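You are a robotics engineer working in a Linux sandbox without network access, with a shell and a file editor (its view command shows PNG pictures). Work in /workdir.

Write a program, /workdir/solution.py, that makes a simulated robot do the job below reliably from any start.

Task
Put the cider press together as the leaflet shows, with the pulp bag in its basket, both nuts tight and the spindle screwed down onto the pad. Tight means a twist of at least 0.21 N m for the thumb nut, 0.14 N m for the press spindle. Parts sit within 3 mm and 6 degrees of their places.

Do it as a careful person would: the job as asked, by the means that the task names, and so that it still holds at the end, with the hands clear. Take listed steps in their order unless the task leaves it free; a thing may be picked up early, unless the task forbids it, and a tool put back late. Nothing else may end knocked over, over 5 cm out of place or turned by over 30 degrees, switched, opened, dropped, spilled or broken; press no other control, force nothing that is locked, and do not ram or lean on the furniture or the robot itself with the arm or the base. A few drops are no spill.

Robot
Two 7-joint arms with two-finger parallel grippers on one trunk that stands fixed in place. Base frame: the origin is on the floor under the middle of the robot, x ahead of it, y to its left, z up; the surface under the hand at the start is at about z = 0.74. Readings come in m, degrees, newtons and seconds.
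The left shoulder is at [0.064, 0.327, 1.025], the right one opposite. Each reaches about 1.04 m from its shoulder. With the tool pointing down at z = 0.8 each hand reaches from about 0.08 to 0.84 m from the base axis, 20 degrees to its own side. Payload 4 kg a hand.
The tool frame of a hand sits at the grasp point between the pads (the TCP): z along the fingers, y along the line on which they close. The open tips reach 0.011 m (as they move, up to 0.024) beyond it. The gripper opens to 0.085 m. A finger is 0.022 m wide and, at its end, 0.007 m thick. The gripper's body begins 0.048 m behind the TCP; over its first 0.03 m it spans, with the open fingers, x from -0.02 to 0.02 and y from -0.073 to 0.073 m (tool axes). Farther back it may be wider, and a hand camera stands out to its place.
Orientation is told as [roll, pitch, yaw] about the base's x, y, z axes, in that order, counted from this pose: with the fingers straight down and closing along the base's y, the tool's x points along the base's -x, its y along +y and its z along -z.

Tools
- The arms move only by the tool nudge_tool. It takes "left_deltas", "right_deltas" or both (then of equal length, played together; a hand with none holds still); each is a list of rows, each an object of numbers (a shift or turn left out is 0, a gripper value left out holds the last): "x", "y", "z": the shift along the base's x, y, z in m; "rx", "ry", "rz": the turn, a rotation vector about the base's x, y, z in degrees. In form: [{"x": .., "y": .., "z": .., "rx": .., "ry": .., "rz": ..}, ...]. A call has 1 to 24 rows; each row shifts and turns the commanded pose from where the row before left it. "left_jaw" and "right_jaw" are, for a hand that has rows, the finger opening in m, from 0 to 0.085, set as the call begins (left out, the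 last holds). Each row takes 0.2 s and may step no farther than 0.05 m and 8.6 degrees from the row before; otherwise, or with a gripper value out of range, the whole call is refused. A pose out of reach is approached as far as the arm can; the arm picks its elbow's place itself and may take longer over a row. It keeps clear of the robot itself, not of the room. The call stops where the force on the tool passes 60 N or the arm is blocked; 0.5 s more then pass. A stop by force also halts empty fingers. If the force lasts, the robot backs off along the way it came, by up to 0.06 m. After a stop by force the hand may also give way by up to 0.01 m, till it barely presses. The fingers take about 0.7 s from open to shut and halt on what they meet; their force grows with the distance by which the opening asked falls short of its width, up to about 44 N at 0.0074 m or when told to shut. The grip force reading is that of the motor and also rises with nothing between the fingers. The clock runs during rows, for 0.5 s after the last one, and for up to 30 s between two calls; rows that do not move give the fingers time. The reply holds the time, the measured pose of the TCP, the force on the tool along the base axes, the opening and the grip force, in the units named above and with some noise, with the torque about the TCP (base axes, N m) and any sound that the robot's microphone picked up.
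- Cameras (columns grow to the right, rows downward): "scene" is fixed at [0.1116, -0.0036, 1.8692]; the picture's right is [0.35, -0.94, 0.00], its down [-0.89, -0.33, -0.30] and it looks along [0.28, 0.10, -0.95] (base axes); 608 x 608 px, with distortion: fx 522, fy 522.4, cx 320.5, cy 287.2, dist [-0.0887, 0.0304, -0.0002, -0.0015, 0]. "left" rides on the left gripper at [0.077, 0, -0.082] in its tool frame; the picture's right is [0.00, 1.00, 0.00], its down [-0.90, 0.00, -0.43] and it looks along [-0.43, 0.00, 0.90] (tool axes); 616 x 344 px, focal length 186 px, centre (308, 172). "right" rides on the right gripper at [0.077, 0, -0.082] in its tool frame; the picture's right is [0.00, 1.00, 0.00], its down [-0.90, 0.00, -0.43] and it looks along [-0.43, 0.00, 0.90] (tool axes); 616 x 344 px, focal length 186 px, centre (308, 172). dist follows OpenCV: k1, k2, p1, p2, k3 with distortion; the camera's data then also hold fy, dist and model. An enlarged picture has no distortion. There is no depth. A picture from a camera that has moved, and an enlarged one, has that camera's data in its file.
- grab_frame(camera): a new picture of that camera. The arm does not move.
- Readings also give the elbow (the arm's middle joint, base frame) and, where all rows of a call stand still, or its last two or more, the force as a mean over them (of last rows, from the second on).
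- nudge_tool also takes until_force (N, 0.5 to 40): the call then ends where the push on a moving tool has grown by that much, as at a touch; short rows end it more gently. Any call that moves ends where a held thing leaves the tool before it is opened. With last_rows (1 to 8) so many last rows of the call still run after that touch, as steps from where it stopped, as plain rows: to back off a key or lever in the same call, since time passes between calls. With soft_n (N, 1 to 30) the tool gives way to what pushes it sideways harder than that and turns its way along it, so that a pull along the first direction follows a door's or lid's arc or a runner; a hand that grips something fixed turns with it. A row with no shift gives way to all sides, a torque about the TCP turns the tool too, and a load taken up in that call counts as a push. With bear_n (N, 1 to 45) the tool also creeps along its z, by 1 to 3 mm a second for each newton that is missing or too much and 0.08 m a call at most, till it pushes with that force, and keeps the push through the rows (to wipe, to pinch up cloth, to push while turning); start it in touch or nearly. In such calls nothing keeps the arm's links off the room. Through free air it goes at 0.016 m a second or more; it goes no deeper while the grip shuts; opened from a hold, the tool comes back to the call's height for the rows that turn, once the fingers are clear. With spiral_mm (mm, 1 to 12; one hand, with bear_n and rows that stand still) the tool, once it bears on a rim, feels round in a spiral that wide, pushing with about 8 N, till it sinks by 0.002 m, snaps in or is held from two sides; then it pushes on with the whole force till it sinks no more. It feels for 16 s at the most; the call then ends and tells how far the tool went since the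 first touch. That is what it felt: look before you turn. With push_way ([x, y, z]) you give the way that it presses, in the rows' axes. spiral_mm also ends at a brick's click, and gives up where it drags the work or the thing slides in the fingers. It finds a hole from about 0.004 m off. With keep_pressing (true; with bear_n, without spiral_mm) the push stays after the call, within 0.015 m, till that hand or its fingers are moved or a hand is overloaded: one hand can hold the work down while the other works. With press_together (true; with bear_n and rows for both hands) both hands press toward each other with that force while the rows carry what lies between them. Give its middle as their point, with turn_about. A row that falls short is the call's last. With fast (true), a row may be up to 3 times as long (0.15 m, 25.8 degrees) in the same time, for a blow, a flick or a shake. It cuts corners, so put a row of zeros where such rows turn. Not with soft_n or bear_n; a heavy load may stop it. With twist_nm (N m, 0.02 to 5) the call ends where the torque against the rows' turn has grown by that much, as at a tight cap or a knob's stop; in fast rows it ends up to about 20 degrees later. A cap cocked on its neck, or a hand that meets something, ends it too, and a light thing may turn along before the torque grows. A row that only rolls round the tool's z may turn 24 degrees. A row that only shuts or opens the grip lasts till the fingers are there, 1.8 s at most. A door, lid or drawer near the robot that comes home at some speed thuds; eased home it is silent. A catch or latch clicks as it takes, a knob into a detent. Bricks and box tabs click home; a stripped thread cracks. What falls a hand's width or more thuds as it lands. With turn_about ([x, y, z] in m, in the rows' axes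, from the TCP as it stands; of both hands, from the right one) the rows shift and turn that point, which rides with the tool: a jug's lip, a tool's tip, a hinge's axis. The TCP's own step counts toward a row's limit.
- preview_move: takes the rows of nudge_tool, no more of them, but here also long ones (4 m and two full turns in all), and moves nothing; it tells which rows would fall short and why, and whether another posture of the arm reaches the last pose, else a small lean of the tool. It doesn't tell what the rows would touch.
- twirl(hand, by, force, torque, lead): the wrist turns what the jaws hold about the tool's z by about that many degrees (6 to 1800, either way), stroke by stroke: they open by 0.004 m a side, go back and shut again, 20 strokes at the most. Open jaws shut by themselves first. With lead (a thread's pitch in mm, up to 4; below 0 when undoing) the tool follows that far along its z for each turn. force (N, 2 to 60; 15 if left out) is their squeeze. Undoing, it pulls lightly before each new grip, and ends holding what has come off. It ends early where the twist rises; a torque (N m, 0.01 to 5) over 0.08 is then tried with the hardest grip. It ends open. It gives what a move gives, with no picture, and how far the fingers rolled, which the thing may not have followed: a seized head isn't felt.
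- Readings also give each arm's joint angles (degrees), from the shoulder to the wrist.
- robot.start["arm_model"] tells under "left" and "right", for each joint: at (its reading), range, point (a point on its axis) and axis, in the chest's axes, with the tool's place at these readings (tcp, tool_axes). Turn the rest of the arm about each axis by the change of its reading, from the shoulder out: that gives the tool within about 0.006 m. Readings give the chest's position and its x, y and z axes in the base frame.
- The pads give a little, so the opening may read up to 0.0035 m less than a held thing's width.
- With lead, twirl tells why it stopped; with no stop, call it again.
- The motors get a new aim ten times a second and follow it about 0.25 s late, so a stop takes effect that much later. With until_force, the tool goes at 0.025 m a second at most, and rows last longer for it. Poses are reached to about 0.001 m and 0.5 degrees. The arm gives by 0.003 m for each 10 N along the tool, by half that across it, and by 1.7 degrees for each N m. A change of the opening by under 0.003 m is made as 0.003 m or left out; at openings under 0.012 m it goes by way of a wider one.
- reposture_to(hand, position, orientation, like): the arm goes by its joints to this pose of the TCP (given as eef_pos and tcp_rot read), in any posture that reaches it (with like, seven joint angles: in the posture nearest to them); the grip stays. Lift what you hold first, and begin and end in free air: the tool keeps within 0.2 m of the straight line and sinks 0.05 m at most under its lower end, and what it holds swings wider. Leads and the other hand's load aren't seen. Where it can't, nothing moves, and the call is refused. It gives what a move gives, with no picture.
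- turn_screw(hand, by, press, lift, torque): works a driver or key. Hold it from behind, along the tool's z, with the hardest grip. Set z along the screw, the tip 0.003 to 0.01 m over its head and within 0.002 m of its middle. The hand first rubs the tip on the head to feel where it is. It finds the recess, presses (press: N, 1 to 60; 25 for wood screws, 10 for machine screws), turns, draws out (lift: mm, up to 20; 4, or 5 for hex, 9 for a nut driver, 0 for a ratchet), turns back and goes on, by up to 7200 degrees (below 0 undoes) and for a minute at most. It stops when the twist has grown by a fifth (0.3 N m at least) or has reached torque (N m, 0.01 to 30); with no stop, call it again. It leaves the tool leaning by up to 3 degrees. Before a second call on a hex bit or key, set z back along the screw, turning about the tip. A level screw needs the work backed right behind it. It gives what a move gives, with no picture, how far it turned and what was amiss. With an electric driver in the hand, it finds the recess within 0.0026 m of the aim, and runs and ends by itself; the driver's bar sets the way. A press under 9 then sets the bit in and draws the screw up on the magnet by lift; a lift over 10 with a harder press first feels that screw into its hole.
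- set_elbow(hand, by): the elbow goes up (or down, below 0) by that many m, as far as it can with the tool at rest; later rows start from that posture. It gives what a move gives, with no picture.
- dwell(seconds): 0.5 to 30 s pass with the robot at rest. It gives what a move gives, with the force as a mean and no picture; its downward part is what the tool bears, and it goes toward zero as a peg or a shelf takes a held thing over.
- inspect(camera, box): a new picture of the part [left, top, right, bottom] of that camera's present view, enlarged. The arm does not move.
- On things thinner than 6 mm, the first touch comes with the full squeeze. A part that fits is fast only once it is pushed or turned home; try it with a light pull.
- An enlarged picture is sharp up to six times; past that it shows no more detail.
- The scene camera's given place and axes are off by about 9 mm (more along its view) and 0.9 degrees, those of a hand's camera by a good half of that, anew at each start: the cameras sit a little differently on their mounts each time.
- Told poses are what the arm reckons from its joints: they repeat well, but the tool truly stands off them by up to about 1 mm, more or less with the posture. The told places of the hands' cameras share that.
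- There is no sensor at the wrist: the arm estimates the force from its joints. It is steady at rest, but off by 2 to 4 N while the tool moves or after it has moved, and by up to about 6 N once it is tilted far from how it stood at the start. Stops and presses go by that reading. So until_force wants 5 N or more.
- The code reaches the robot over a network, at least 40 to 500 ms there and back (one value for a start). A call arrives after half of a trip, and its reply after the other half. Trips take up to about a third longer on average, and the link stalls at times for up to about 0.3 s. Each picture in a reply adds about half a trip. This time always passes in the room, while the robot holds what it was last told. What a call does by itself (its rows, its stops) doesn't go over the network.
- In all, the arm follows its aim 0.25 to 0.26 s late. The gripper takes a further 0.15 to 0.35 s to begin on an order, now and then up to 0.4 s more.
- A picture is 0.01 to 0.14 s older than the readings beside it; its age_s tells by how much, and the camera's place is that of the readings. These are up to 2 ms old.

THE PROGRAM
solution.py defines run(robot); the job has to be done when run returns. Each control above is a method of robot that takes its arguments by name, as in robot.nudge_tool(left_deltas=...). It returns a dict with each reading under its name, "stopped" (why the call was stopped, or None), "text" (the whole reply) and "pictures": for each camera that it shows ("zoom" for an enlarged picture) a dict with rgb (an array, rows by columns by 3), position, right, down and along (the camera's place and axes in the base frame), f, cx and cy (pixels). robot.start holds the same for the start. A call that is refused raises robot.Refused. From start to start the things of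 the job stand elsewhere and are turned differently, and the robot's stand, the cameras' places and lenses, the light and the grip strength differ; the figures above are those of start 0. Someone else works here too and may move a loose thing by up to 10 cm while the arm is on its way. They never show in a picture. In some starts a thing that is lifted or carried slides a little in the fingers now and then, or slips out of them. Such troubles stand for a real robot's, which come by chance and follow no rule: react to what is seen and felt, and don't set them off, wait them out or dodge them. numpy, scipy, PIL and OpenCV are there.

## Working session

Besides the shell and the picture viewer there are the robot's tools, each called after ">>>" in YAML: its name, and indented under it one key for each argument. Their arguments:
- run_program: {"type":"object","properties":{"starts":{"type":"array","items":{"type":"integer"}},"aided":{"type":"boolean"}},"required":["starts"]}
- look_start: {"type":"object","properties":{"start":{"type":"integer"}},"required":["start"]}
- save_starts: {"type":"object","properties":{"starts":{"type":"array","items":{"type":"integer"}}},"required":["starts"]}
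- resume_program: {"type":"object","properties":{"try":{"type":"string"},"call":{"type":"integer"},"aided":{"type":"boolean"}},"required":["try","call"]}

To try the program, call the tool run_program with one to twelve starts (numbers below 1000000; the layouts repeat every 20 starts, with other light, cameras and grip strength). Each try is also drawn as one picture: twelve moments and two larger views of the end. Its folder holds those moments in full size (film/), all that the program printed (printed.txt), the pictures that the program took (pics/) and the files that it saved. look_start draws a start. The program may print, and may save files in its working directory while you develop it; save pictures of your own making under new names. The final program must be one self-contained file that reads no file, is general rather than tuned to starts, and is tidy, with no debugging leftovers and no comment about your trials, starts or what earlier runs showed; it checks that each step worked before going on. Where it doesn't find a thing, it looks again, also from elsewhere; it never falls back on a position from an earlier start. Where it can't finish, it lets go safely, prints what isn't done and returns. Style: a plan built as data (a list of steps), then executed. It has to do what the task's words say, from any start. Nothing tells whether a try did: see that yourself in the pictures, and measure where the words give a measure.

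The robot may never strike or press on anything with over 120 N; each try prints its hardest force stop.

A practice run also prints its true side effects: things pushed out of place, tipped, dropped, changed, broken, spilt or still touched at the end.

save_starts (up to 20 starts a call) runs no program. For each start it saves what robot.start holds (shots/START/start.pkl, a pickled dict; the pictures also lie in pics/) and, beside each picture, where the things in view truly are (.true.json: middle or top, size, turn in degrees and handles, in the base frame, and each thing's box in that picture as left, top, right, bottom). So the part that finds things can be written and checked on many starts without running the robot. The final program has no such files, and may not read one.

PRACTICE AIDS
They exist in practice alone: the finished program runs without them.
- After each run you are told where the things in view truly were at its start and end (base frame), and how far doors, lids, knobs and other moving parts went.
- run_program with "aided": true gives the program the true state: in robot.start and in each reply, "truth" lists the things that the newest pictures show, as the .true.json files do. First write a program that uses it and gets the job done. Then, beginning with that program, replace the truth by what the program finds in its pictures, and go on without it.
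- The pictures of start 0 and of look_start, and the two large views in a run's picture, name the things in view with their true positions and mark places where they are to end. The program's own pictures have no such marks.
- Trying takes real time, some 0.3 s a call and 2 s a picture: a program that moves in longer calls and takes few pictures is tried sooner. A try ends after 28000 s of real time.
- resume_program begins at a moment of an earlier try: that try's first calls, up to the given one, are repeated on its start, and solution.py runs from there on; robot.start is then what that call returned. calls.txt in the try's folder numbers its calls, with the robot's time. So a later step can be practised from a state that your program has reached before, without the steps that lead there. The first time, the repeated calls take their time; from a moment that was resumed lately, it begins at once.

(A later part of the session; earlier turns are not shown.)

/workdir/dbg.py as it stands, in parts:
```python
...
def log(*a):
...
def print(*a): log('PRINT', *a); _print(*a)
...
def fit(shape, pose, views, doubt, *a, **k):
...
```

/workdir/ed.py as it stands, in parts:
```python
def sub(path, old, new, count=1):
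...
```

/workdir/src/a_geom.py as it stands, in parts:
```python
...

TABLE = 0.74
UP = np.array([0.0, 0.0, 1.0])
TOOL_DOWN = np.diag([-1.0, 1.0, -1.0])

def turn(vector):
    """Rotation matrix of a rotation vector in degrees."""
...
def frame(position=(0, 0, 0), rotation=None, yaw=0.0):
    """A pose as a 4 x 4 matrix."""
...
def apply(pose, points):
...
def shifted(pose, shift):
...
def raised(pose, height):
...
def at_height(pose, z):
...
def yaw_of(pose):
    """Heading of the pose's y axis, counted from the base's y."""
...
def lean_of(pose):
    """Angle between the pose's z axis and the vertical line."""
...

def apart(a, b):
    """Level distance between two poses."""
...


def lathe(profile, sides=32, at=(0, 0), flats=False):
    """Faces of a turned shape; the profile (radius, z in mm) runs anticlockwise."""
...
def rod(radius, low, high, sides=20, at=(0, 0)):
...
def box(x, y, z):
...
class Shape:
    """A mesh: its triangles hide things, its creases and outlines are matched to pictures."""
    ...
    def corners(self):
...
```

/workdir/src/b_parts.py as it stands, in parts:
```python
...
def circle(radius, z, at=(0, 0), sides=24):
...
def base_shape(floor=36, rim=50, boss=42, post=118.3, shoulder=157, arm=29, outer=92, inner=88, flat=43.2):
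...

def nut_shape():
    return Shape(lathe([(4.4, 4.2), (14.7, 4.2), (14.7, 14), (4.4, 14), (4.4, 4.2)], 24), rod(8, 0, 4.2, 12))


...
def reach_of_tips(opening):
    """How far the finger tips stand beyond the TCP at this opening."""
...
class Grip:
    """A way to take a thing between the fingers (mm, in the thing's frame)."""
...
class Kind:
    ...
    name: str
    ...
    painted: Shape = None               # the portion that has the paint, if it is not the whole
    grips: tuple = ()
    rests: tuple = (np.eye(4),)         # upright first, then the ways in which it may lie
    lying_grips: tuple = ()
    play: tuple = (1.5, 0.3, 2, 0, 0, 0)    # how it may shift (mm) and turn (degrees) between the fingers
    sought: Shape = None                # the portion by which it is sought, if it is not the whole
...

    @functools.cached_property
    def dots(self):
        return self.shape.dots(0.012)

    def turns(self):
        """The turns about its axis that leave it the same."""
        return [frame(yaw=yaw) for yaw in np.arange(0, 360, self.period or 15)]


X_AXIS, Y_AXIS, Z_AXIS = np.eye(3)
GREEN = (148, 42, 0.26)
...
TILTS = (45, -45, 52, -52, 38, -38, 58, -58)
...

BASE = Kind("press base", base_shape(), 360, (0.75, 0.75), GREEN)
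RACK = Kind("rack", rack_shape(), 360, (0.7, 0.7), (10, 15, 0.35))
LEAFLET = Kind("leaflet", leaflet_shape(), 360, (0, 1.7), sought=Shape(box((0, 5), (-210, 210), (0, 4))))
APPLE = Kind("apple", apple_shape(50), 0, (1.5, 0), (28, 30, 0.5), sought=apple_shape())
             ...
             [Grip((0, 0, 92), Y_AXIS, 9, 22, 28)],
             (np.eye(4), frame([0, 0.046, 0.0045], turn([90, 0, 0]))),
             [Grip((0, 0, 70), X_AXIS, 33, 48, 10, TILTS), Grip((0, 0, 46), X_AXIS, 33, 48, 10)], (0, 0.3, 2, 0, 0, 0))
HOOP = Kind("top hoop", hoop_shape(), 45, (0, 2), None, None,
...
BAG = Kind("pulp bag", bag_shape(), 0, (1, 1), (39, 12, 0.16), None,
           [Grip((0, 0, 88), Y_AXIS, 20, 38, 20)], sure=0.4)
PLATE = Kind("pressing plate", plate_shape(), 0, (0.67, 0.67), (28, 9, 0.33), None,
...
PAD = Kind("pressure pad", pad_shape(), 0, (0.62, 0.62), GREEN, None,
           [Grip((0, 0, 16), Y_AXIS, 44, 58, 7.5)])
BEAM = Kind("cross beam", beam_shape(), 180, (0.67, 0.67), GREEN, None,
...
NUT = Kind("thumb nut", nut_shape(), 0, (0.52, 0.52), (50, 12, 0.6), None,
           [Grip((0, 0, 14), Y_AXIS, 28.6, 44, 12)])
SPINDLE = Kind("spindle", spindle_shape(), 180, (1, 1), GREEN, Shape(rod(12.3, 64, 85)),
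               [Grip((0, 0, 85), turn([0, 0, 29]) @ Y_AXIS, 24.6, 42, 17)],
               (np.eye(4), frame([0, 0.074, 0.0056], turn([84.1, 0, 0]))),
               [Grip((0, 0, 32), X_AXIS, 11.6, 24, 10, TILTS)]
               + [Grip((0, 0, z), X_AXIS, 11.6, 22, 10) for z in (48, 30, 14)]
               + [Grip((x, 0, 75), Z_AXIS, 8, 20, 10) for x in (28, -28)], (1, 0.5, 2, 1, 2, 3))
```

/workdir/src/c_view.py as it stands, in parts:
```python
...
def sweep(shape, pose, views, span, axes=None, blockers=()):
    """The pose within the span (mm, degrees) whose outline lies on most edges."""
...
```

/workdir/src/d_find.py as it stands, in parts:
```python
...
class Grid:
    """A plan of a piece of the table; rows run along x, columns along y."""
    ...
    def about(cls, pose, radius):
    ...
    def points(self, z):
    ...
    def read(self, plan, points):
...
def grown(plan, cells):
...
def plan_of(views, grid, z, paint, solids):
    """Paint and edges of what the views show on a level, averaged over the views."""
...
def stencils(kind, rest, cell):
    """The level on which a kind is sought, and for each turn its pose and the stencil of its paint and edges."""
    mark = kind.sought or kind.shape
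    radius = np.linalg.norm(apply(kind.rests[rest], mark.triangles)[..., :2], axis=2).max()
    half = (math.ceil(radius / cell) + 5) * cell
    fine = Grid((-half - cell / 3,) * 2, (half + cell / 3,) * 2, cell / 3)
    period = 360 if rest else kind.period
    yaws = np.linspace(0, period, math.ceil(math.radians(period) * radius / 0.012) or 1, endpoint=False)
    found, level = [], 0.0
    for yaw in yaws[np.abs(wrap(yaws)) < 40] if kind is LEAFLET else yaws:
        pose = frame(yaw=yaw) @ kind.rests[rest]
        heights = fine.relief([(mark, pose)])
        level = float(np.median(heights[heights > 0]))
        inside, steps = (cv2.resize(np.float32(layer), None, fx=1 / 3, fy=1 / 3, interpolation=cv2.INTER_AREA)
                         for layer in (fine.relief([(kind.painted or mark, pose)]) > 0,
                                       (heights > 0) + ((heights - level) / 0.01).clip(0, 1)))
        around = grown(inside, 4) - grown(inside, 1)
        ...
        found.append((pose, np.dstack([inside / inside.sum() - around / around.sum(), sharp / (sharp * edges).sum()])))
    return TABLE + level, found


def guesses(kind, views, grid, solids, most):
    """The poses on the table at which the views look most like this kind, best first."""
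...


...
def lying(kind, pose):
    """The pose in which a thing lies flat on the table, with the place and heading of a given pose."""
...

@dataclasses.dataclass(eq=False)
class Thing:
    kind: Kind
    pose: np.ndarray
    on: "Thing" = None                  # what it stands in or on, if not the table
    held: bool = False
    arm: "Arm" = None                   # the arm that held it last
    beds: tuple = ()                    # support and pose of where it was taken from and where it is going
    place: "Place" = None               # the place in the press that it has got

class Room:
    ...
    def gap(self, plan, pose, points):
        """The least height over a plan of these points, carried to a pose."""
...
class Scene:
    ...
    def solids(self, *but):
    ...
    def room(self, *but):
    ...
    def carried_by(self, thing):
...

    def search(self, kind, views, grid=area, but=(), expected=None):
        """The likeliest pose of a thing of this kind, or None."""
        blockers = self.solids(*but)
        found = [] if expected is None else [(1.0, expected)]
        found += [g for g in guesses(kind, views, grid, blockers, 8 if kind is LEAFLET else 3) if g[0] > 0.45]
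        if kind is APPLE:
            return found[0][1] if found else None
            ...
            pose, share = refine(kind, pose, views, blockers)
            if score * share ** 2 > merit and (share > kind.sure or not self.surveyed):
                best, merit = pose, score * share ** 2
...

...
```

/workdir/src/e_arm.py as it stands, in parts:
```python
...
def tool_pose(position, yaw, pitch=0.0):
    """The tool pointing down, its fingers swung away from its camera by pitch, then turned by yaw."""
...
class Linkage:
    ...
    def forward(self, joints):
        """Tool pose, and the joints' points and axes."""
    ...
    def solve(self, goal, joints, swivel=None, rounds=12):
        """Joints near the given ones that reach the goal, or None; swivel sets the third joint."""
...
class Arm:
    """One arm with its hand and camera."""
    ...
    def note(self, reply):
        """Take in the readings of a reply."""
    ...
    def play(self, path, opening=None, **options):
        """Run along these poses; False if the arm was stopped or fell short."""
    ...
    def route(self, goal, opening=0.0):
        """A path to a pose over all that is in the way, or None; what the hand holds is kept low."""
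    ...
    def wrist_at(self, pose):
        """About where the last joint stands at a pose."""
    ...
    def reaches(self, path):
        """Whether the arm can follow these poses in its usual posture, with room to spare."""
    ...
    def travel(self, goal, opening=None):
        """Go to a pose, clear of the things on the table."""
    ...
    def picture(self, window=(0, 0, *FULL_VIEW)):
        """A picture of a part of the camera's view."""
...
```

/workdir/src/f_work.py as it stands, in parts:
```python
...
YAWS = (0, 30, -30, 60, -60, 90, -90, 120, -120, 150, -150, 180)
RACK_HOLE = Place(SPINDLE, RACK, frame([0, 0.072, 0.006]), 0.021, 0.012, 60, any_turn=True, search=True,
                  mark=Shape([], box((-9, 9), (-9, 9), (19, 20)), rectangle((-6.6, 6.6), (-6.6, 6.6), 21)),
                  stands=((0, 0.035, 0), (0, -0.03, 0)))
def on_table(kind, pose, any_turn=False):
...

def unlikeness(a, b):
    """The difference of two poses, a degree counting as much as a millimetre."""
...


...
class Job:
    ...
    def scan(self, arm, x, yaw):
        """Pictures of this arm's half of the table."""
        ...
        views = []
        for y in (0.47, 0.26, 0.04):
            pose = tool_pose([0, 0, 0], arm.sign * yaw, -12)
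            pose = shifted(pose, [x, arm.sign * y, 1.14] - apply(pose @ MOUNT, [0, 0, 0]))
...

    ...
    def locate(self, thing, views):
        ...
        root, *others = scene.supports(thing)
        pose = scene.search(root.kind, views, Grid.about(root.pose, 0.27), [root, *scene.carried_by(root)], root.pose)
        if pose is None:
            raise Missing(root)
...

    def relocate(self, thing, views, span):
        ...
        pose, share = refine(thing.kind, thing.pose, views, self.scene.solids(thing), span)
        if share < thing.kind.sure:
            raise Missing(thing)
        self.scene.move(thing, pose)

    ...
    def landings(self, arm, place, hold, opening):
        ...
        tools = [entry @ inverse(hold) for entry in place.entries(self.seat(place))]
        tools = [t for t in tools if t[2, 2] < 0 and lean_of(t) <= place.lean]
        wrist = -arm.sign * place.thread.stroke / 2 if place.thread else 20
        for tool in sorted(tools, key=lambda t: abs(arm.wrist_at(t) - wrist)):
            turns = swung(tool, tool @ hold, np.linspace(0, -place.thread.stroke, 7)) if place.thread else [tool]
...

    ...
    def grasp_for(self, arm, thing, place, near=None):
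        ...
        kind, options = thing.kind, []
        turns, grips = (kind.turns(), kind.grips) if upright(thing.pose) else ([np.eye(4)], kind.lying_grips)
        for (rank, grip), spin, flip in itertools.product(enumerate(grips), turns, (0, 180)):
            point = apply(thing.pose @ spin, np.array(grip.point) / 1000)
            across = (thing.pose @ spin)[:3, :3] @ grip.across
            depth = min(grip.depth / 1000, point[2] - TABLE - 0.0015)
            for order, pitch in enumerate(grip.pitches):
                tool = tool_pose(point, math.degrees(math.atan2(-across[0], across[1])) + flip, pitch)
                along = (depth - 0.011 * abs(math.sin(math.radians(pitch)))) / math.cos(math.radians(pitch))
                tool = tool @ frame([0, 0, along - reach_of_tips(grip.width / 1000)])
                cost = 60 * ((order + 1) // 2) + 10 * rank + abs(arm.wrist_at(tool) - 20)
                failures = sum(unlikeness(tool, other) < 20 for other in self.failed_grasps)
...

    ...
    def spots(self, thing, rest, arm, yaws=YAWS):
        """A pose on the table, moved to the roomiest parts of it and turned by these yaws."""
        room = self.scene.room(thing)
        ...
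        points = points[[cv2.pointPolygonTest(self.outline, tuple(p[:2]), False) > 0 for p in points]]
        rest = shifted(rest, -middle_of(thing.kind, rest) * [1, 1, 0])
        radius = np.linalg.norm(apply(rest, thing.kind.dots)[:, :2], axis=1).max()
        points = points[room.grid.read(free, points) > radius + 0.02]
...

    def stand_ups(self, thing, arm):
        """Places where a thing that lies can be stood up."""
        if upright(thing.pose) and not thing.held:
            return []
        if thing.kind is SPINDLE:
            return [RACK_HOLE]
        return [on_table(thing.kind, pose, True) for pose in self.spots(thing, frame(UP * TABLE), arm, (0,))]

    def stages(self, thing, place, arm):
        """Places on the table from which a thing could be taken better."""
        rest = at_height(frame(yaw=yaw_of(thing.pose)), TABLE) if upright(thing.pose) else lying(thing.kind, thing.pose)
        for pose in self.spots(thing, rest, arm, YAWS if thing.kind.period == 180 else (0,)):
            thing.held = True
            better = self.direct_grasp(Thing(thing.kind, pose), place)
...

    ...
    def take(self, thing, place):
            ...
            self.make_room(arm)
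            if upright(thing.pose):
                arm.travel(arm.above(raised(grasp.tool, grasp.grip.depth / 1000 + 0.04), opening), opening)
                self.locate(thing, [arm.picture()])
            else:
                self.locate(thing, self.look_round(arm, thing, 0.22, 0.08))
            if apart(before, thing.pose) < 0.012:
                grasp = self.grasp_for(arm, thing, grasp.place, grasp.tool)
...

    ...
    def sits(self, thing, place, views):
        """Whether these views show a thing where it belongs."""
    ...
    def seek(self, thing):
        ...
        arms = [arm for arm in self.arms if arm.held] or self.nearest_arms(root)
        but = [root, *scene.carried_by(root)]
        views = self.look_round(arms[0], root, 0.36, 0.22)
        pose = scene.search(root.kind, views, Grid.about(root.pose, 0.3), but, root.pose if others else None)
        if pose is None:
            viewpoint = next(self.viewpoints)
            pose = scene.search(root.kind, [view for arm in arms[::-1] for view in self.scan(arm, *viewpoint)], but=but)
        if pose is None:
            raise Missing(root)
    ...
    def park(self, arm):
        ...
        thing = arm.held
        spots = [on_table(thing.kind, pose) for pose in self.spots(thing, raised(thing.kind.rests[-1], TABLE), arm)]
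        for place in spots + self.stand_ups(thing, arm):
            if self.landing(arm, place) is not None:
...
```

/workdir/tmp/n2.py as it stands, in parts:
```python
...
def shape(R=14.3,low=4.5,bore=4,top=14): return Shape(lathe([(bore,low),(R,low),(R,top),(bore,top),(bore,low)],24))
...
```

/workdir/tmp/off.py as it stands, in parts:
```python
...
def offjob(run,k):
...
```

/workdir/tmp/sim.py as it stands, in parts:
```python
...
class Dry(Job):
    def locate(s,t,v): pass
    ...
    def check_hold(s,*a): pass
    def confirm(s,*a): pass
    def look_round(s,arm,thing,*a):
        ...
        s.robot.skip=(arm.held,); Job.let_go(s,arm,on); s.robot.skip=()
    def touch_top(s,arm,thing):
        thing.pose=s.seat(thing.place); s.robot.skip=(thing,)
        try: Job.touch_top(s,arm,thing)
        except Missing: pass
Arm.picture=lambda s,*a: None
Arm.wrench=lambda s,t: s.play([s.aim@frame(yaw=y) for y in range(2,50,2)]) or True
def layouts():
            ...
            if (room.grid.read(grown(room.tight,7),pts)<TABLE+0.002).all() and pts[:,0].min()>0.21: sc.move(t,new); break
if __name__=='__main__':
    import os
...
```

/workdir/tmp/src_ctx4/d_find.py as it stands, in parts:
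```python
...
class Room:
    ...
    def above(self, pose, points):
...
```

View /workdir/tmp/o.png

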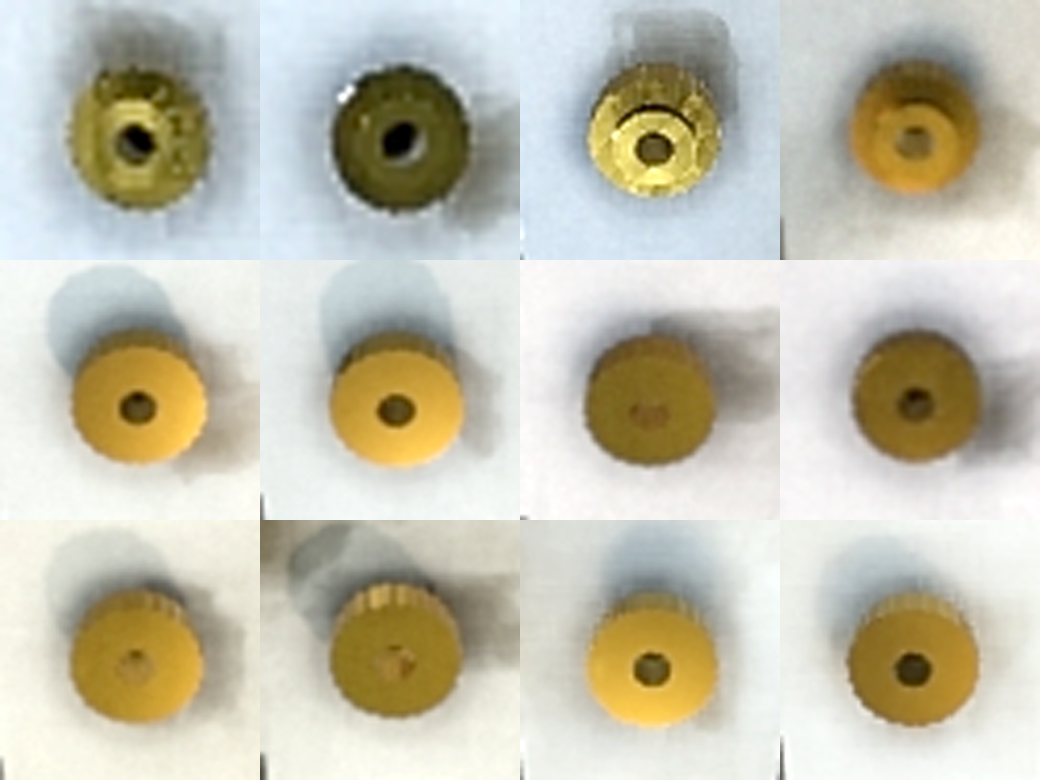

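```bash
cd /workdir && cp -r src src_026 && cat > tmp/e1.py <<'E'
from ed import sub
sub('b','''def nut_shape():
    return Shape(lathe([(4.4, 4.2), (14.7, 4.2), (14.7, 14), (4.4, 14), (4.4, 4.2)], 24), rod(8, 0, 4.2, 12))''',
'''def nut_shape():
    return Shape(lathe([(4.4, 0), (8.4, 0), (8.4, 4.2), (14.7, 4.2), (14.7, 14), (4.4, 14), (4.4, 0)], 24))''')
sub('b','''@dataclasses.dataclass(eq=False)
class Kind:''','''@dataclasses.dataclass(eq=False)
class Rest:
    """A way in which a thing may stand or lie, and how it is then taken."""
    pose: np.ndarray
    grips: list


@dataclasses.dataclass(eq=False)
class Kind:''')
sub('b','''    grips: tuple = ()
    rests: tuple = (np.eye(4),)         # upright first, then the ways in which it may lie
    lying_grips: tuple = ()
''','''    grips: tuple = ()                   # for when it is upright
    upsets: tuple = ()                  # its other rests, each a quarter turn farther from upright
''')
sub('b','''    def turns(self):''','''    @functools.cached_property
    def rests(self):
        return [Rest(np.eye(4), self.grips), *self.upsets]

    def rest_at(self, pose):
        """The rest that a pose is nearest to."""
        return min(self.rests, key=lambda rest: abs(rest.pose[2, 2] - pose[2, 2]))

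    def turns(self):''')
sub('b','''BASE = Kind("press base", base_shape(), 360, (0.75, 0.75), GREEN)''','''
def disc_upsets(low, high, width, opening):
    """A disc whose rim lies between these heights: on its side, and upside down."""
    grips = [Grip((0, 0, (low + high) / 2), X_AXIS, width, opening, 9.5, pitches) for pitches in (TILTS, (0,))]
    return [Rest(frame([0, high / 2000, width / 2000], turn([90, 0, 0])), grips),
            Rest(frame(UP * high / 1000, turn([0, 180, 0])), grips)]


BASE = Kind("press base", base_shape(), 360, (0.75, 0.75), GREEN, sure=0.4)''')
sub('b','''(0, 1.7), sought=Shape(box((0, 5), (-210, 210), (0, 4))))''','''(0, 1.7), sought=Shape(box((0, 5), (-210, 210), (0, 4))), sure=0.3)''')
sub('b','''             (np.eye(4), frame([0, 0.046, 0.0045], turn([90, 0, 0]))),
             [Grip((0, 0, 70), X_AXIS, 33, 48, 10, TILTS), Grip((0, 0, 46), X_AXIS, 33, 48, 10)], (0, 0.3, 2, 0, 0, 0))''',
'''             [Rest(frame([0, 0.046, 0.0045], turn([90, 0, 0])),
                   [Grip((0, 0, 70), X_AXIS, 33, 48, 10, TILTS), Grip((0, 0, 46), X_AXIS, 33, 48, 10)])],
             (0, 0.3, 2, 0, 0, 0))''')
sub('b','Y_AXIS, 20, 38, 20)], sure=0.4)','Y_AXIS, 20, 38, 20)])')
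sub('b','Y_AXIS, 44, 58, 7.5)])','Y_AXIS, 44, 58, 7.5)], disc_upsets(6.7, 15.6, 44, 58))')
sub('b','Y_AXIS, 28.6, 44, 12)])','Y_AXIS, 28.6, 44, 12)], disc_upsets(4.2, 14, 28.6, 44))')
sub('b','''               (np.eye(4), frame([0, 0.074, 0.0056], turn([84.1, 0, 0]))),
               [Grip((0, 0, 32), X_AXIS, 11.6, 24, 10, TILTS)]
               + [Grip((0, 0, z), X_AXIS, 11.6, 22, 10) for z in (48, 30, 14)]
               + [Grip((x, 0, 75), Z_AXIS, 8, 20, 10) for x in (28, -28)], (1, 0.5, 2, 1, 2, 3))''',
'''               [Rest(frame([0, 0.074, 0.0056], turn([84.1, 0, 0])),
                     [Grip((0, 0, 32), X_AXIS, 11.6, 24, 10, TILTS)]
                     + [Grip((0, 0, z), X_AXIS, 11.6, 22, 10) for z in (48, 30, 14)]
                     + [Grip((x, 0, 75), Z_AXIS, 8, 20, 10) for x in (28, -28)])],
               (1, 0.5, 2, 1, 2, 3))''')

sub('d','''    """The level on which a kind is sought, and for each turn its pose and the stencil of its paint and edges."""''',
'''    """The height at which a kind is sought, and for each turn its pose and the stencil of its paint and edges."""''')
sub('d','apply(kind.rests[rest], mark.triangles)','apply(rest.pose, mark.triangles)')
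sub('d','period = 360 if rest else kind.period','period = kind.period if level(rest.pose) else 360')
sub('d','found, level = [], 0.0','found, height = [], 0.0')
sub('d','frame(yaw=yaw) @ kind.rests[rest]','frame(yaw=yaw) @ rest.pose')
sub('d','level = float(np.median','height = float(np.median')
sub('d','((heights - level) / 0.01)','((heights - height) / 0.01)')
sub('d','return TABLE + level, found','return height, found')
import re
s=open('src/d_find.py').read()
a=s.index('def guesses('); b=s.index('@dataclasses.dataclass(eq=False)\nclass Thing')
s=s[:a]+'''def guesses(kind, rest, floor, views, grid, solids):
    """The few poses on a floor at which the views look most like a thing that rests in this way, with their scores."""
    relief = grid.relief(solids).clip(TABLE) if solids else np.full(grid.size, TABLE)
    free = grown(np.uint8(np.abs(relief - floor) > 0.002), 1) == 0
    if kind is LEAFLET:
        free &= grid.points(0)[..., 0] > 0.55
    height, turns = stencils(kind, rest, grid.cell)
    plan = plan_of(views, grid, floor + height, kind.paint, solids) * free[..., None]
    scores = np.array([cv2.filter2D(plan[..., k], -1, stencil[..., k], borderType=cv2.BORDER_CONSTANT)
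                       for _, stencil in turns for k in range(3)]).reshape(len(turns), 3, *grid.size)
    scores = np.tensordot(np.float32(kind.cues)[[0, 1, 1]], scores, (0, 1))
    best, spacing = scores.max(0) * free, 0.07 if kind in (LEAFLET, APPLE) else 0.025
    for _ in range(8 if kind is LEAFLET else 3):
        row, column = map(int, np.unravel_index(best.argmax(), grid.size))
        if best[row, column] > 0.45:
            place = frame([*(grid.low + np.array([row, column]) * grid.cell), floor])
            yield float(best[row, column]), place @ turns[scores[:, row, column].argmax()][0]
        cv2.circle(best, (column, row), round(spacing / grid.cell), 0, -1)


def middle_of(kind, pose):
    return apply(pose, kind.shape.corners().mean(0) * UP)


def floor_under(kind, pose):
    """The table, or the top of the rack for a thing that is higher up."""
    lowest = apply(pose, kind.dots)[:, 2].min()
    return min(FLOORS, key=lambda floor: abs(floor - lowest))


def refine(kind, pose, views, blockers, span=8):
    """Correct a resting thing's pose; gives it and the share of its outline that matches."""
    spin = {0: 0, 45: 1}.get(kind.period, 0.5) if level(pose) else 0.5 if kind.period else 2
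    axes, before = frame(middle_of(kind, pose)), pose
    pose = sweep(kind.shape, pose, views, (span, 40 if kind is LEAFLET else span, 0, 0, 0, span * spin), axes, blockers)
    if level(pose):
        fits = [fit(kind.shape, start, views, (3, 3, 0, 0, 0, 4 * spin), axes, blockers) for start in (before, pose)]
        return max(fits, key=lambda found: found[1])
    heading, widths = math.degrees(math.atan2(pose[0, 2], -pose[1, 2])), (4, 3, 3, 2, 2, 1.5, 1.2, 1.2)
    rest = frame(UP * floor_under(kind, pose), yaw=heading) @ kind.rest_at(pose).pose
    rest = shifted(rest, (middle_of(kind, pose) - middle_of(kind, rest)) * [1, 1, 0])
    axes = frame(middle_of(kind, rest), yaw=heading)
    flat = fit(kind.shape, rest, views, (3, 3, 0, 0, 2 * kind.play[5], 4), axes, blockers, widths=widths)
    propped = fit(kind.shape, pose, views, (2, 2, 2, 3, 8, 3), axes, blockers, widths=widths)
    return propped if kind.period and propped[1] > 1.2 * flat[1] else flat


'''+s[b:]
open('src/d_find.py','w').write(s)
sub('a','''def apart(a, b):''','''def level(pose):
    """Whether a pose is upright or upside down."""
    return abs(pose[2, 2]) > 0.9


def upright(pose):
    return pose[2, 2] > 0.9


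def apart(a, b):''')
sub('a','''TABLE = 0.74
''','''TABLE = 0.74
FLOORS = (TABLE, TABLE + 0.027)         # the table and the top of the rack
''')
sub('d','''    def search(self, kind, views, grid=area, but=(), expected=None):
        """The likeliest pose of a thing of this kind, or None."""
        blockers = self.solids(*but)
        found = [] if expected is None else [(1.0, expected)]
        found += [g for g in guesses(kind, views, grid, blockers, 8 if kind is LEAFLET else 3) if g[0] > 0.45]
''','''    def search(self, kind, views, grid=area, but=(), expected=None, fallen=False):
        """The likeliest pose of a thing of this kind, or None; one that has fallen may rest in any way."""
        blockers, found = self.solids(*but), [] if expected is None else [(1.0, expected)]
        for rest in kind.rests if fallen or kind is SPINDLE else kind.rests[:1]:
            for floor in FLOORS if fallen else FLOORS[:1]:
                found += guesses(kind, rest, floor, views, grid, blockers)
''')
sub('d','and (share > kind.sure or not self.surveyed):','and share > kind.sure:')

sub('f','''            pose = tool_pose([0, 0, 0], arm.sign * yaw, -12)''','''            pose = tool_pose([0, 0, 0], arm.sign * yaw, pitch)''')
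sub('f','for y in (0.47, 0.26, 0.04):','for y, pitch in ((0.49, -3), (0.27, -12), (0.04, -12)):')
sub('f','''        pose = scene.search(root.kind, views, Grid.about(root.pose, 0.27), [root, *scene.carried_by(root)], root.pose)''',
'''        pose = scene.search(root.kind, views, Grid.about(root.pose, 0.27), [root, *scene.carried_by(root)],
                            root.pose, bool(root.arm))''')
sub('f','''        if share < thing.kind.sure:
''','''        if share < thing.kind.sure - 0.1 * (thing.kind is BAG):     # the basket hides most of the bag
''')
sub('f','''        tools = [t for t in tools if t[2, 2] < 0 and lean_of(t) <= place.lean]
''','''        tools = [t for t in tools if t[2, 2] < 0 and lean_of(t) <= place.lean]
        tools = [t for t in tools if abs(t[2, 1]) < min(abs(other[2, 1]) for other in tools) + 0.1]
''')
sub('f','''        turns, grips = (kind.turns(), kind.grips) if upright(thing.pose) else ([np.eye(4)], kind.lying_grips)
''','''        turns, grips = kind.turns() if level(thing.pose) else [np.eye(4)], kind.rest_at(thing.pose).grips
        floor = floor_under(kind, thing.pose)
''')
sub('f','point[2] - TABLE - 0.0015)','point[2] - floor - 0.0015)')
sub('f','''                along = (depth - 0.011 * abs(math.sin(math.radians(pitch)))) / math.cos(math.radians(pitch))
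                tool = tool @ frame([0, 0, along - reach_of_tips(grip.width / 1000)])
''','''                tool = tool @ frame(bite(tool, depth) - UP * reach_of_tips(grip.width / 1000))
''')
sub('f','''def unlikeness(a, b):''','''def bite(tool, depth):
    """Where the middle of the tips goes from a point (tool axes), for their lowest corner to be so far below it."""
    sine, cosine = abs(tool[2, 0]), -tool[2, 2]
    along = (depth - 0.011 * sine) / cosine
    if along > 0.002 or sine < 0.5:
        return along * UP
    return np.array([math.copysign(0.011 - (depth - 0.002 * cosine) / sine, tool[2, 0]), 0, 0.002])


def unlikeness(a, b):''')
sub('f','''        """A pose on the table, moved to the roomiest parts of it and turned by these yaws."""''',
'''        """Poses of a rest in the roomiest parts of the table, turned by these yaws."""''')
sub('f','''        rest = shifted(rest, -middle_of(thing.kind, rest) * [1, 1, 0])
''','''        rest = shifted(rest.pose, UP * TABLE - middle_of(thing.kind, rest.pose) * [1, 1, 0])
''')
sub('f','''        """Places where a thing that lies can be stood up."""
        if upright(thing.pose) and not thing.held:
            return []
        if thing.kind is SPINDLE:
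            return [RACK_HOLE]
        return [on_table(thing.kind, pose, True) for pose in self.spots(thing, frame(UP * TABLE), arm, (0,))]
''','''        """Places where a thing can be stood up, or laid on its side if it is upside down."""
        kind = thing.kind
        if upright(thing.pose) and not thing.held:
            return []
        if kind is SPINDLE:
            return [RACK_HOLE]
        if thing.pose[2, 2] < -0.9:
            return [on_table(kind, pose) for pose in self.spots(thing, kind.upsets[0], arm)]
        return [on_table(kind, pose, True) for pose in self.spots(thing, kind.rests[0], arm, (0,))]
''')
sub('f','''        rest = at_height(frame(yaw=yaw_of(thing.pose)), TABLE) if upright(thing.pose) else lying(thing.kind, thing.pose)
        for pose in self.spots(thing, rest, arm, YAWS if thing.kind.period == 180 else (0,)):
''','''        yaws = YAWS if thing.kind.period == 180 or not level(thing.pose) else (0,)
        for pose in self.spots(thing, thing.kind.rest_at(thing.pose), arm, yaws):
''')
sub('f','''            if upright(thing.pose):
                arm.travel(arm.above(raised(grasp.tool, grasp.grip.depth / 1000 + 0.04), opening), opening)
                self.locate(thing, [arm.picture()])
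            else:
                self.locate(thing, self.look_round(arm, thing, 0.22, 0.08))
''','''            if thing.on or upright(thing.pose) and not (thing.arm and thing.kind.upsets):
                arm.travel(arm.above(raised(grasp.tool, grasp.grip.depth / 1000 + 0.04), opening), opening)
                self.locate(thing, [arm.picture()])
            else:
                self.locate(thing, self.look_round(arm, thing, 0.22, 0.03 + thing.kind.shape.high.max() * 0.6))
''')
sub('f','''        pose = scene.search(root.kind, views, Grid.about(root.pose, 0.3), but, root.pose if others else None)
        if pose is None:
            viewpoint = next(self.viewpoints)
            pose = scene.search(root.kind, [view for arm in arms[::-1] for view in self.scan(arm, *viewpoint)], but=but)
''','''        pose = scene.search(root.kind, views, Grid.about(root.pose, 0.3), but, root.pose if others else None, fallen)
        if pose is None:
            viewpoint = next(self.viewpoints)
            views = [view for arm in arms[::-1] for view in self.scan(arm, *viewpoint)]
            pose = scene.search(root.kind, views, but=but, fallen=fallen)
''')
sub('f','''        but = [root, *scene.carried_by(root)]
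''','''        but, fallen = [root, *scene.carried_by(root)], bool(root.arm)
''')
sub('f','''        spots = [on_table(thing.kind, pose) for pose in self.spots(thing, raised(thing.kind.rests[-1], TABLE), arm)]
''','''        spots = [on_table(thing.kind, pose) for rest in thing.kind.upsets for pose in self.spots(thing, rest, arm)]
''')
E
cat ed.py; ./py tmp/e1.py && grep -n 'lying\|rests\[' src/*.py tmp/sim.py dbg.py
```

```text
def sub(path, old, new, count=1):
    path = path if '/' in path or path.endswith('.py') else [f for f in __import__('glob').glob('/workdir/src/' + path + '_*.py')][0]
    s = open(path).read()
    assert old in s, (path, old)
    open(path, 'w').write(s.replace(old, new, count))
src/d_find.py:213:        for rest in kind.rests if fallen or kind is SPINDLE else kind.rests[:1]:
src/f_work.py:282:        return [on_table(kind, pose, True) for pose in self.spots(thing, kind.rests[0], arm, (0,))]
tmp/sim.py:74:            if t.kind is SPINDLE: new=frame(middle_of(t.kind,new)*[1,1,0]+UP*TABLE,yaw=rng.uniform(0,360))@t.kind.rests[int(rng.random()<0.7)]
```

```bash
cd /workdir && cat > tmp/e2.py <<'E'
from ed import sub
sub('b','[Grip((0, 0, 32), X_AXIS, 11.6, 24, 10, TILTS)]','[Grip((0, 0, 35), X_AXIS, 11.6, 24, 10, TILTS)]')
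sub('tmp/sim.py',"def confirm(s,*a): pass","def sits(s,*a): return True")
sub('tmp/sim.py',"""    def touch_top(s,arm,thing):""","""    def touch_top(s,arm,thing,yaw):""")
sub('tmp/sim.py',"Job.touch_top(s,arm,thing)","Job.touch_top(s,arm,thing,yaw)")
sub('tmp/sim.py',"Arm.picture=lambda s,*a: None","Arm.picture=lambda s,*a: None\nArm.twirl=lambda s,t: True")
sub('tmp/sim.py',"@t.kind.rests[int(rng.random()<0.7)]","@t.kind.rests[int(rng.random()<0.7)].pose\n            if t.kind in (NUT,PAD) and rng.random()<0.4: new=frame(middle_of(t.kind,new)*[1,1,0]+UP*TABLE,yaw=rng.uniform(0,360))@t.kind.rests[int(rng.integers(1,3))].pose")
E
./py tmp/e2.py; rm -f tmp/lay.pkl; OMP_NUM_THREADS=1 timeout 500 ./py tmp/sim.py 20 24 | cut -c1-500
cat > tmp/drop.py <<'E'

# ---- practice only: let things fall in transit to exercise the recovery
import random
CHANCE = {'thumb nut': 0.8, 'stave': 0.25, 'pulp bag': 0.8, 'pressure pad': 0.8, 'spindle': 0.5}
_close = Job.close_on
def close_on(job, thing, grasp):
    first = thing.arm is None
    _close(job, thing, grasp)
    rng = random.Random(str(thing.pose.round(3)))
    if first and rng.random() < CHANCE.get(thing.kind.name, 0.4): STATE['drop'] = rng.randrange(0, 8)
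Job.close_on = close_on
_play = Arm.play
def play(arm, path, opening=None, **o):
    n = STATE.pop('drop', None)
    if n is None or not arm.held or o or len(path) < 8: return _play(arm, path, opening, **o)
    n = min(n, len(path) - 7)
    _play(arm, path[:n]); thing, arm.held = arm.held, None
    log('INDUCED', thing.kind.name, n, 'of', len(path), thing.pose[:3, 3].round(3))
    _play(arm, path[n:n + 4], arm.grip.opening / 1000); _play(arm, [arm.aim], 0.0)
    arm.held = thing; arm.note(arm.reply)
Arm.play = play
E
```

```text
20 L 0 ok 14s ring:l8  nut:r16T  nut:l52T  nut:r0T  nut:r52T ndle:l45R [17] 1x short right [-21.  20.  -6.  99. 132. -83. -59.]
21 L 1 ok 9s ring:l16 late:r16 
22 L 2 ok 6s  nut:r8 ndle:l45R 
23 L 3 ok 18s  nut:r0T  nut:l8 ndle:l38R 
```

```bash
cd /workdir && (OMP_NUM_THREADS=1 ./py tmp/sim.py 24 44 > tmp/s1.txt &  OMP_NUM_THREADS=1 ./py tmp/sim.py 44 64 > tmp/s2.txt; wait); cat tmp/s1.txt tmp/s2.txt | cut -c1-330
```

```text
24 L 4 ok 9s  pad:r0T  pad:r45T  nut:r52T  nut:r52T 
25 L 5 ok 9s  pad:r0T  pad:r52T  nut:r38T ndle:l0T ndle:l38R 
26 L 6 ok 5s  nut:r8 
27 L 7 ok 11s  pad:r52T  pad:r0T  pad:r45T  pad:r52T  nut:r0T  nut:r52T 
28 L 8 ok 8s  pad:r52T  pad:r45T  nut:r52T  nut:r52T ndle:l8 
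29 L 9 ok 7s  pad:r8  nut:r0T  nut:r52T  nut:r52T 
30 L 10 ok 19s  nut:r38T  nut:r52T  nut:r0T ndle:l0T ndle:r45R 
31 L 11 ok 7s  nut:r52T  nut:r52T  nut:r0T  nut:r52T [15] 34x short right [ 102.   67.  110.   99.  -64.  105. -178.]|[17] 35x short right [  68.   72.  113.   93.  -70.  111. -180.]
32 L 12 ok 5s  nut:r38T 
33 L 13 ok 6s  nut:r38T  nut:r52T 
34 L 14 ok 12s  pad:r38T  nut:r38T  nut:r38T  nut:r0T  nut:r0T  nut:r0T  nut:r0T  nut:r0T  nut:r0T  nut:r52T ndle:l45R start the second thumb nut on its thread: the thumb nut cannot be taken the right way
35 L 15 ok 11s ring:l8 late:r16  nut:r0T  nut:r52T  nut:r38T ndle:l45R 
36 L 16 ok 11s  bag:l8  pad:l0T  pad:r45T  nut:r16T ndle:l38R 
37 L 17 FAIL 2 Setback('the left arm finds no way') 3s tave:l8 tave:l8 tave:l8 tave:l8 tave:l8 stand stave 1 in its pocket: the left arm finds no way
38 L 18 FAIL 15 Setback('the right arm finds no way') 9s ring:l8  pad:r38T start the first thumb nut on its thread: the right arm finds no way
39 L 19 ok 6s  nut:r38T ndle:l45R 
40 L 0 FAIL 15 Setback('the right arm finds no way') 12s ring:l8  pad:l8  nut:r52T  nut:r52T start the first thumb nut on its thread: the right arm finds no way
41 L 1 ok 10s ring:l8 late:r16  nut:r0T  nut:r52T ndle:l0T ndle:r45R ndle:r38R start the spindle on its thread: the right arm was held up|[19] 4x short right [  6.  49.  -2. 128. -64.  45. 175.]
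42 L 2 ok 8s  nut:r8  nut:r52T  nut:r52T [17] 1x short right [175. -52. 148. 112.  69.  68.  15.]
43 L 3 ok 7s  nut:r38T ndle:l45R 
44 L 4 ok 6s  nut:r52T 
45 L 5 ok 9s  pad:r52T  nut:r52T  nut:r52T  nut:r52T start the first thumb nut on its thread: the right arm finds no way
46 L 6 ok 9s  bag:l8  nut:r52T  nut:r52T ndle:l0T ndle:l38R 
47 L 7 ok 6s  pad:r52T  nut:r38T ndle:l45R 
48 L 8 ok 6s  pad:r52T  pad:r45T ndle:l8 
49 L 9 ok 6s  nut:r38T 
50 L 10 ok 13s  nut:r16T ndle:l45R 
51 L 11 ok 7s  pad:r45T  nut:r0T  nut:r52T 
52 L 12 ok 6s  nut:r38T ndle:l0T ndle:l45R 
53 L 13 ok 7s late:r8  nut:r52T  nut:r52T ndle:l45R 
54 L 14 ok 6s  nut:r38T ndle:l45R 
55 L 15 ok 13s ring:l8 late:r16  nut:r38T  nut:r52T  nut:r52T  nut:r52T ndle:l45R 
56 L 16 ok 11s  pad:l38T  pad:l45T  nut:r8  nut:r58T  nut:r0T  nut:r52T ndle:l45R 
57 L 17 FAIL 15 Setback('there is no way to take the thumb nut') 165s  start the first thumb nut on its thread: there is no way to take the thumb nut
58 L 18 ok 7s ring:l8  nut:l38T  nut:r0T  nut:r52T 
59 L 19 ok 6s ndle:l45R 
60 L 0 ok 9s ring:l8  pad:l8  nut:r38T  nut:r52T  nut:l0T  nut:r52T 
61 L 1 FAIL 15 Setback('the right arm finds no way') 12s ring:l16 late:r8  nut:r58T  nut:r52T start the first thumb nut on its thread: the right arm finds no way|[15] 1x short right [-25.  17. -17. 104. 132. -77. -62.]
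62 L 2 ok 25s  nut:r52T  nut:r0T  nut:r52T  nut:r52T ndle:l45R 
63 L 3 ok 8s ring:l8  nut:r38T  nut:r52T ndle:l45R 
```

```bash
cd /workdir && cat > tmp/simv.py <<'E'
import sys,traceback
src=open('tmp/sim.py').read()
src=src.replace("if __name__=='__main__':","""
_tr=Arm.travel
def travel(arm,goal,opening=None):
    q=arm.joints.round(); a=arm.aim
    try: _tr(arm,goal,opening)
    except Setback:
        sys.stdout.write(f"NOWAY {[f.name for f in traceback.extract_stack()][-5:-1]} {arm.side} held={arm.held and arm.held.kind.name} from {a[:3,3].round(3)} {yaw_of(a):.0f} {lean_of(a):.0f} q {q} now {arm.aim[:3,3].round(3)} q {arm.joints.round()} to {goal[:3,3].round(3)} {yaw_of(goal):.0f} {lean_of(goal):.0f} wrist {arm.wrist_at(goal):.0f} reaches {arm.reaches([goal])}\\n"); raise
    if (arm.joints<arm.linkage.easy[:,0]).any() or (arm.joints>arm.linkage.easy[:,1]).any() or abs(arm.joints[2])>70: sys.stdout.write(f"ODD {[f.name for f in traceback.extract_stack()][-4:-1]} {arm.side} {goal[:3,3].round(3)} {yaw_of(goal):.0f} {lean_of(goal):.0f} q {q} -> {arm.joints.round()}\\n")
Arm.travel=travel
if __name__=='__main__':""")
exec(src)
E
for s in 37 38 40 61 31; do OMP_NUM_THREADS=1 ./py tmp/simv.py $s $((s+1)) | cut -c1-360 | awk '/^NOWAY/{n++; if(n>1) next} /^ODD/{m++; if(m>5) next} 1' | sed 's/  */ /g'; done
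```

```text
NOWAY ['perform', 'fit_part', 'put', 'line_up'] left held=stave from [0.517 0.394 0.869] 100 8 q [-35. 37. -33. 98. 15. 51. 78.] now [0.42 0.45 1.08] q [-39. 11. -25. 89. 5. 81. 104.] to [ 0.636 -0.089 0.912] -135 8 wrist -86 reaches False
37 L 17 FAIL 2 Setback('the left arm finds no way') 4s tave:l8 tave:l8 tave:l8 tave:l8 tave:l8 stand stave 1 in its pocket: the left arm finds no way
ODD ['fit_part', 'put', 'line_up'] left [0.336 0.14 0.972] 62 0 q [-13. 25. -16. 114. 10. 43. -95.] -> [-20. 22. -70. 110. 23. 64. 58.]
ODD ['fetch', 'put', 'line_up'] right [ 0.431 -0.201 0.791] -90 52 q [ 1. 57. -17. 78. -2. 81. -26.] -> [-60. 88. -77. 116. 50. 39. 59.]
ODD ['fetch', 'put', 'line_up'] right [ 0.42 -0.205 0.777] -90 52 q [-60. 88. -77. 116. 50. 39. 59.] -> [-62. 89. -75. 118. 52. 38. 60.]
NOWAY ['perform', 'fit_part', 'put', 'line_up'] right held=thumb nut from [ 0.481 -0.419 0.796] -161 0 q [-41. 46. -45. 107. 45. 46. -10.] now [ 0.42 -0.45 1.08] q [-39. 11. -25. 89. 5. 81. 104.] to [0.423 0.259 0.963] 25 0 wrist 142 reaches False
38 L 18 FAIL 15 Setback('the right arm finds no way') 11s ring:l8 pad:r38T start the first thumb nut on its thread: the right arm finds no way
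ODD ['look_round', 'look_round', 'face'] right [ 0.263 -0.321 0.88 ] -110 0 q [ 39. 40. -25. 66. 16. 77. 19.] -> [-12. 3. -15. 141. 1. 36. 66.]
ODD ['look_round', 'look_round', 'face'] right [ 0.252 -0.281 0.88 ] 140 0 q [-12. 3. -15. 141. 1. 36. 66.] -> [ 0. 3. -14. 142. 1. 36. -55.]
ODD ['take', 'close_on', 'close_on'] right [ 0.278 -0.307 0.788] -60 52 q [ 0. 3. -14. 142. 1. 36. -55.] -> [106. -84. 109. 119. 38. 67. 97.]
ODD ['take', 'close_on', 'close_on'] right [ 0.48 -0.309 0.803] -90 52 q [ 10. 24. 3. 108. -2. 48. -49.] -> [-67. 91. -83. 99. 42. 60. 74.]
NOWAY ['perform', 'fit_part', 'put', 'line_up'] right held=thumb nut from [ 0.48 -0.29 0.796] -150 0 q [-24. 45. -45. 109. 45. 45. -16.] now [ 0.42 -0.45 1.08] q [-39. 11. -25. 89. 5. 81. 104.] to [0.441 0.245 0.963] 21 0 wrist 140 reaches False
40 L 0 FAIL 15 Setback('the right arm finds no way') 13s ring:l8 pad:l8 nut:r52T nut:r52T start the first thumb nut on its thread: the right arm finds no way
ODD ['take', 'close_on', 'close_on'] right [ 0.44 -0.169 0.803] -90 52 q [ 26. 24. -2. 108. 1. 48. -52.] -> [-25. 51. -18. 117. 121. -44. -23.]
NOWAY ['perform', 'fit_part', 'put', 'line_up'] right held=thumb nut from [ 0.44 -0.15 0.796] -135 0 q [ 12. 38. -19. 110. 20. 36. 1.] now [ 0.42 -0.45 1.08] q [-39. 11. -25. 89. 5. 81. 104.] to [0.412 0.263 0.963] 18 0 wrist 134 reaches False
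61 L 1 FAIL 15 Setback('the right arm finds no way') 13s ring:l16 late:r8 nut:r58T nut:r52T start the first thumb nut on its thread: the right arm finds no way|[15] 1x short right [-25. 17. -17. 104. 132. -77. -62.]
ODD ['take', 'close_on', 'close_on'] right [ 0.425 -0.458 0.788] -122 52 q [ -5. 22. 13. 115. -7. 44. -45.] -> [-65. 53. -14. 114. -50. 50. 157.]
ODD ['look_round', 'look_round', 'face'] right [ 0.449 -0.427 0.887] 115 0 q [ 9. 28. 40. 109. -23. 51. 88.] -> [ 31. 39. 70. 110. -42. 62. -8.]
ODD ['take', 'close_on', 'close_on'] right [ 0.46 -0.469 0.803] -90 52 q [ 31. 39. 70. 110. -42. 62. -8.] -> [-38. 59. 11. 84. -42. 86. 159.]
ODD ['look_round', 'look_round', 'face'] right [ 0.45 -0.427 0.88 ] 114 0 q [ 15. 31. 50. 110. -30. 53. 94.] -> [ 34. 46. 79. 111. -50. 68. -2.]
ODD ['fit_part', 'put', 'line_up'] right [0.311 0.051 0.963] 20 0 q [ 16. 44. 51. 112. -47. 47. 76.] -> [ 100. 64. 106. 93. -62. 103. -161.]
31 L 11 ok 8s nut:r52T nut:r52T nut:r0T nut:r52T [15] 34x short right [ 102. 67. 110. 99. -64. 105. -178.]|[17] 35x short right [ 68. 72. 113. 93. -70. 111. -180.]
```

```bash
cd /workdir && sed -i 's/        sys.stdout.write(f"NOWAY/        exec(open("tmp\/off.py").read().split("def why")[1].join(["def why",""]).replace("print(","__import__(\\"sys\\").stdout.write(\\"\\\\n\\"); print0("),globals()); why(arm,goal,0.0)\n&/' tmp/simv.py && sed -i 's/^_tr=Arm.travel/print0=print\n&/' tmp/simv.py && for s in 37 38 61; do OMP_NUM_THREADS=1 ./py tmp/simv.py $s $((s+1)) | grep -v '^$' | grep -v ODD | cut -c1-200 | head -5; done; ./py - <<'E'
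from tmp.off import *
j=offjob('026_start22',1); print(j.arms[0].linkage.limits.T, j.arms[0].linkage.easy.T, j.arms[0].home_joints)
E
```

```text
[[-173. -124. -173.   12. -130. -115. -173.]
 [ 173.  124.  173.  143.  130.  115.  173.]] [[-168. -119. -168.   14.  -70. -112. -153.]
 [ 168.  119.  168.  141.   70.  112.  153.]] [-38.8981  11.0342 -24.9991  89.0487   4.694   80.9587 103.5973]Traceback (most recent call last):
  File "/workdir/tmp/simv.py", line 15, in <module>
    exec(src)
    ~~~~^^^^^
  File "<string>", line 86
    exec(open("tmp/off.py").read().split("def why")[1].join(["def why",""]).replace("print(","__import__("sys").stdout.write("\n"); print0("),globals()); why(arm,goal,0.0)
                                                                                             ^^^^^^^^^^^^^^^^
SyntaxError: invalid syntax. Perhaps you forgot a comma?
Traceback (most recent call last):
  File "/workdir/tmp/simv.py", line 15, in <module>
    exec(src)
    ~~~~^^^^^
  File "<string>", line 86
    exec(open("tmp/off.py").read().split("def why")[1].join(["def why",""]).replace("print(","__import__("sys").stdout.write("\n"); print0("),globals()); why(arm,goal,0.0)
                                                                                             ^^^^^^^^^^^^^^^^
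SyntaxError: invalid syntax. Perhaps you forgot a comma?
Traceback (most recent call last):
  File "/workdir/tmp/simv.py", line 15, in <module>
    exec(src)
    ~~~~^^^^^
  File "<string>", line 86
    exec(open("tmp/off.py").read().split("def why")[1].join(["def why",""]).replace("print(","__import__("sys").stdout.write("\n"); print0("),globals()); why(arm,goal,0.0)
                                                                                             ^^^^^^^^^^^^^^^^
SyntaxError: invalid syntax. Perhaps you forgot a comma?
```

```bash
cd /workdir && cat > tmp/simv.py <<'E'
import sys,traceback
src=open('tmp/sim.py').read()
src=src.replace("if __name__=='__main__':","""
print0=print
def why(arm,goal):
    L=arm.linkage
    def follow(path,joints,lim,room):
        for i,pose in enumerate(path):
            j=L.solve(pose,joints)
            if j is None: print0('   ik fail',i,len(path),pose[:3,3],joints.round()); return False
            joints=j; m=np.minimum(joints-L.limits[:,0],L.limits[:,1]-joints); pts=L.forward(joints)[1]
            g=room.gap(room.vast,np.eye(4),np.linspace(pts[3],pts[5],6))
            if m.min()<0 or g<0.06: print0('   fail',i,len(path),pose[:3,3],joints.round(),m.argmin(),round(g,3)); return False
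        return True
    L.follows=follow; arm.route(goal); del L.follows
_tr=Arm.travel
def travel(arm,goal,opening=None):
    q=arm.joints.round(); a=arm.aim
    try: _tr(arm,goal,opening)
    except Setback:
        print0(f"NOWAY {[f.name for f in traceback.extract_stack()][-5:-1]} {arm.side} held={arm.held and arm.held.kind.name} to {goal[:3,3].round(3)} {yaw_of(goal):.0f} {lean_of(goal):.0f} wrist {arm.wrist_at(goal):.0f} reaches {arm.reaches([goal])}"); why(arm,goal); raise
    if (arm.joints<arm.linkage.easy[:,0]).any() or (arm.joints>arm.linkage.easy[:,1]).any() or abs(arm.joints[2])>70: print0(f"ODD {[f.name for f in traceback.extract_stack()][-4:-1]} {arm.side} {goal[:3,3].round(3)} {yaw_of(goal):.0f} {lean_of(goal):.0f} q {q} -> {arm.joints.round()}")
Arm.travel=travel
if __name__=='__main__':""")
exec(src)
E
for s in 37 38 61; do OMP_NUM_THREADS=1 ./py tmp/simv.py $s $((s+1)) | grep -v ODD | cut -c1-200 | head -3; done
```

```text
NOWAY ['perform', 'fit_part', 'put', 'line_up'] left held=stave to [ 0.636 -0.089  0.912] -135 8 wrist -86 reaches False
   fail 20 21 [ 0.6356 -0.0886  0.9123] [ 40.  70.   8.  10.   1.  99. -83.] 3 0.256
   fail 20 21 [ 0.6356 -0.0886  0.9123] [ 39.  70.   1.  10.   7.  99. -83.] 3 0.255
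NOWAY ['perform', 'fit_part', 'put', 'line_up'] right held=thumb nut to [0.423 0.259 0.963] 25 0 wrist 142 reaches False
   fail 23 24 [0.4231 0.2588 0.9631] [ 57.  69. -43.   5.  42. 107. 144.] 3 0.303
   fail 23 24 [0.4231 0.2588 0.9631] [ 57.  69. -44.   5.  43. 107. 144.] 3 0.303
NOWAY ['perform', 'fit_part', 'put', 'line_up'] right held=thumb nut to [0.412 0.263 0.963] 18 0 wrist 134 reaches False
   fail 24 25 [0.4116 0.2632 0.9631] [ 57.  68. -42.   9.  40. 105. 134.] 3 0.274
   fail 24 25 [0.4116 0.2632 0.9631] [ 57.  68. -43.   9.  41. 105. 134.] 3 0.274
```

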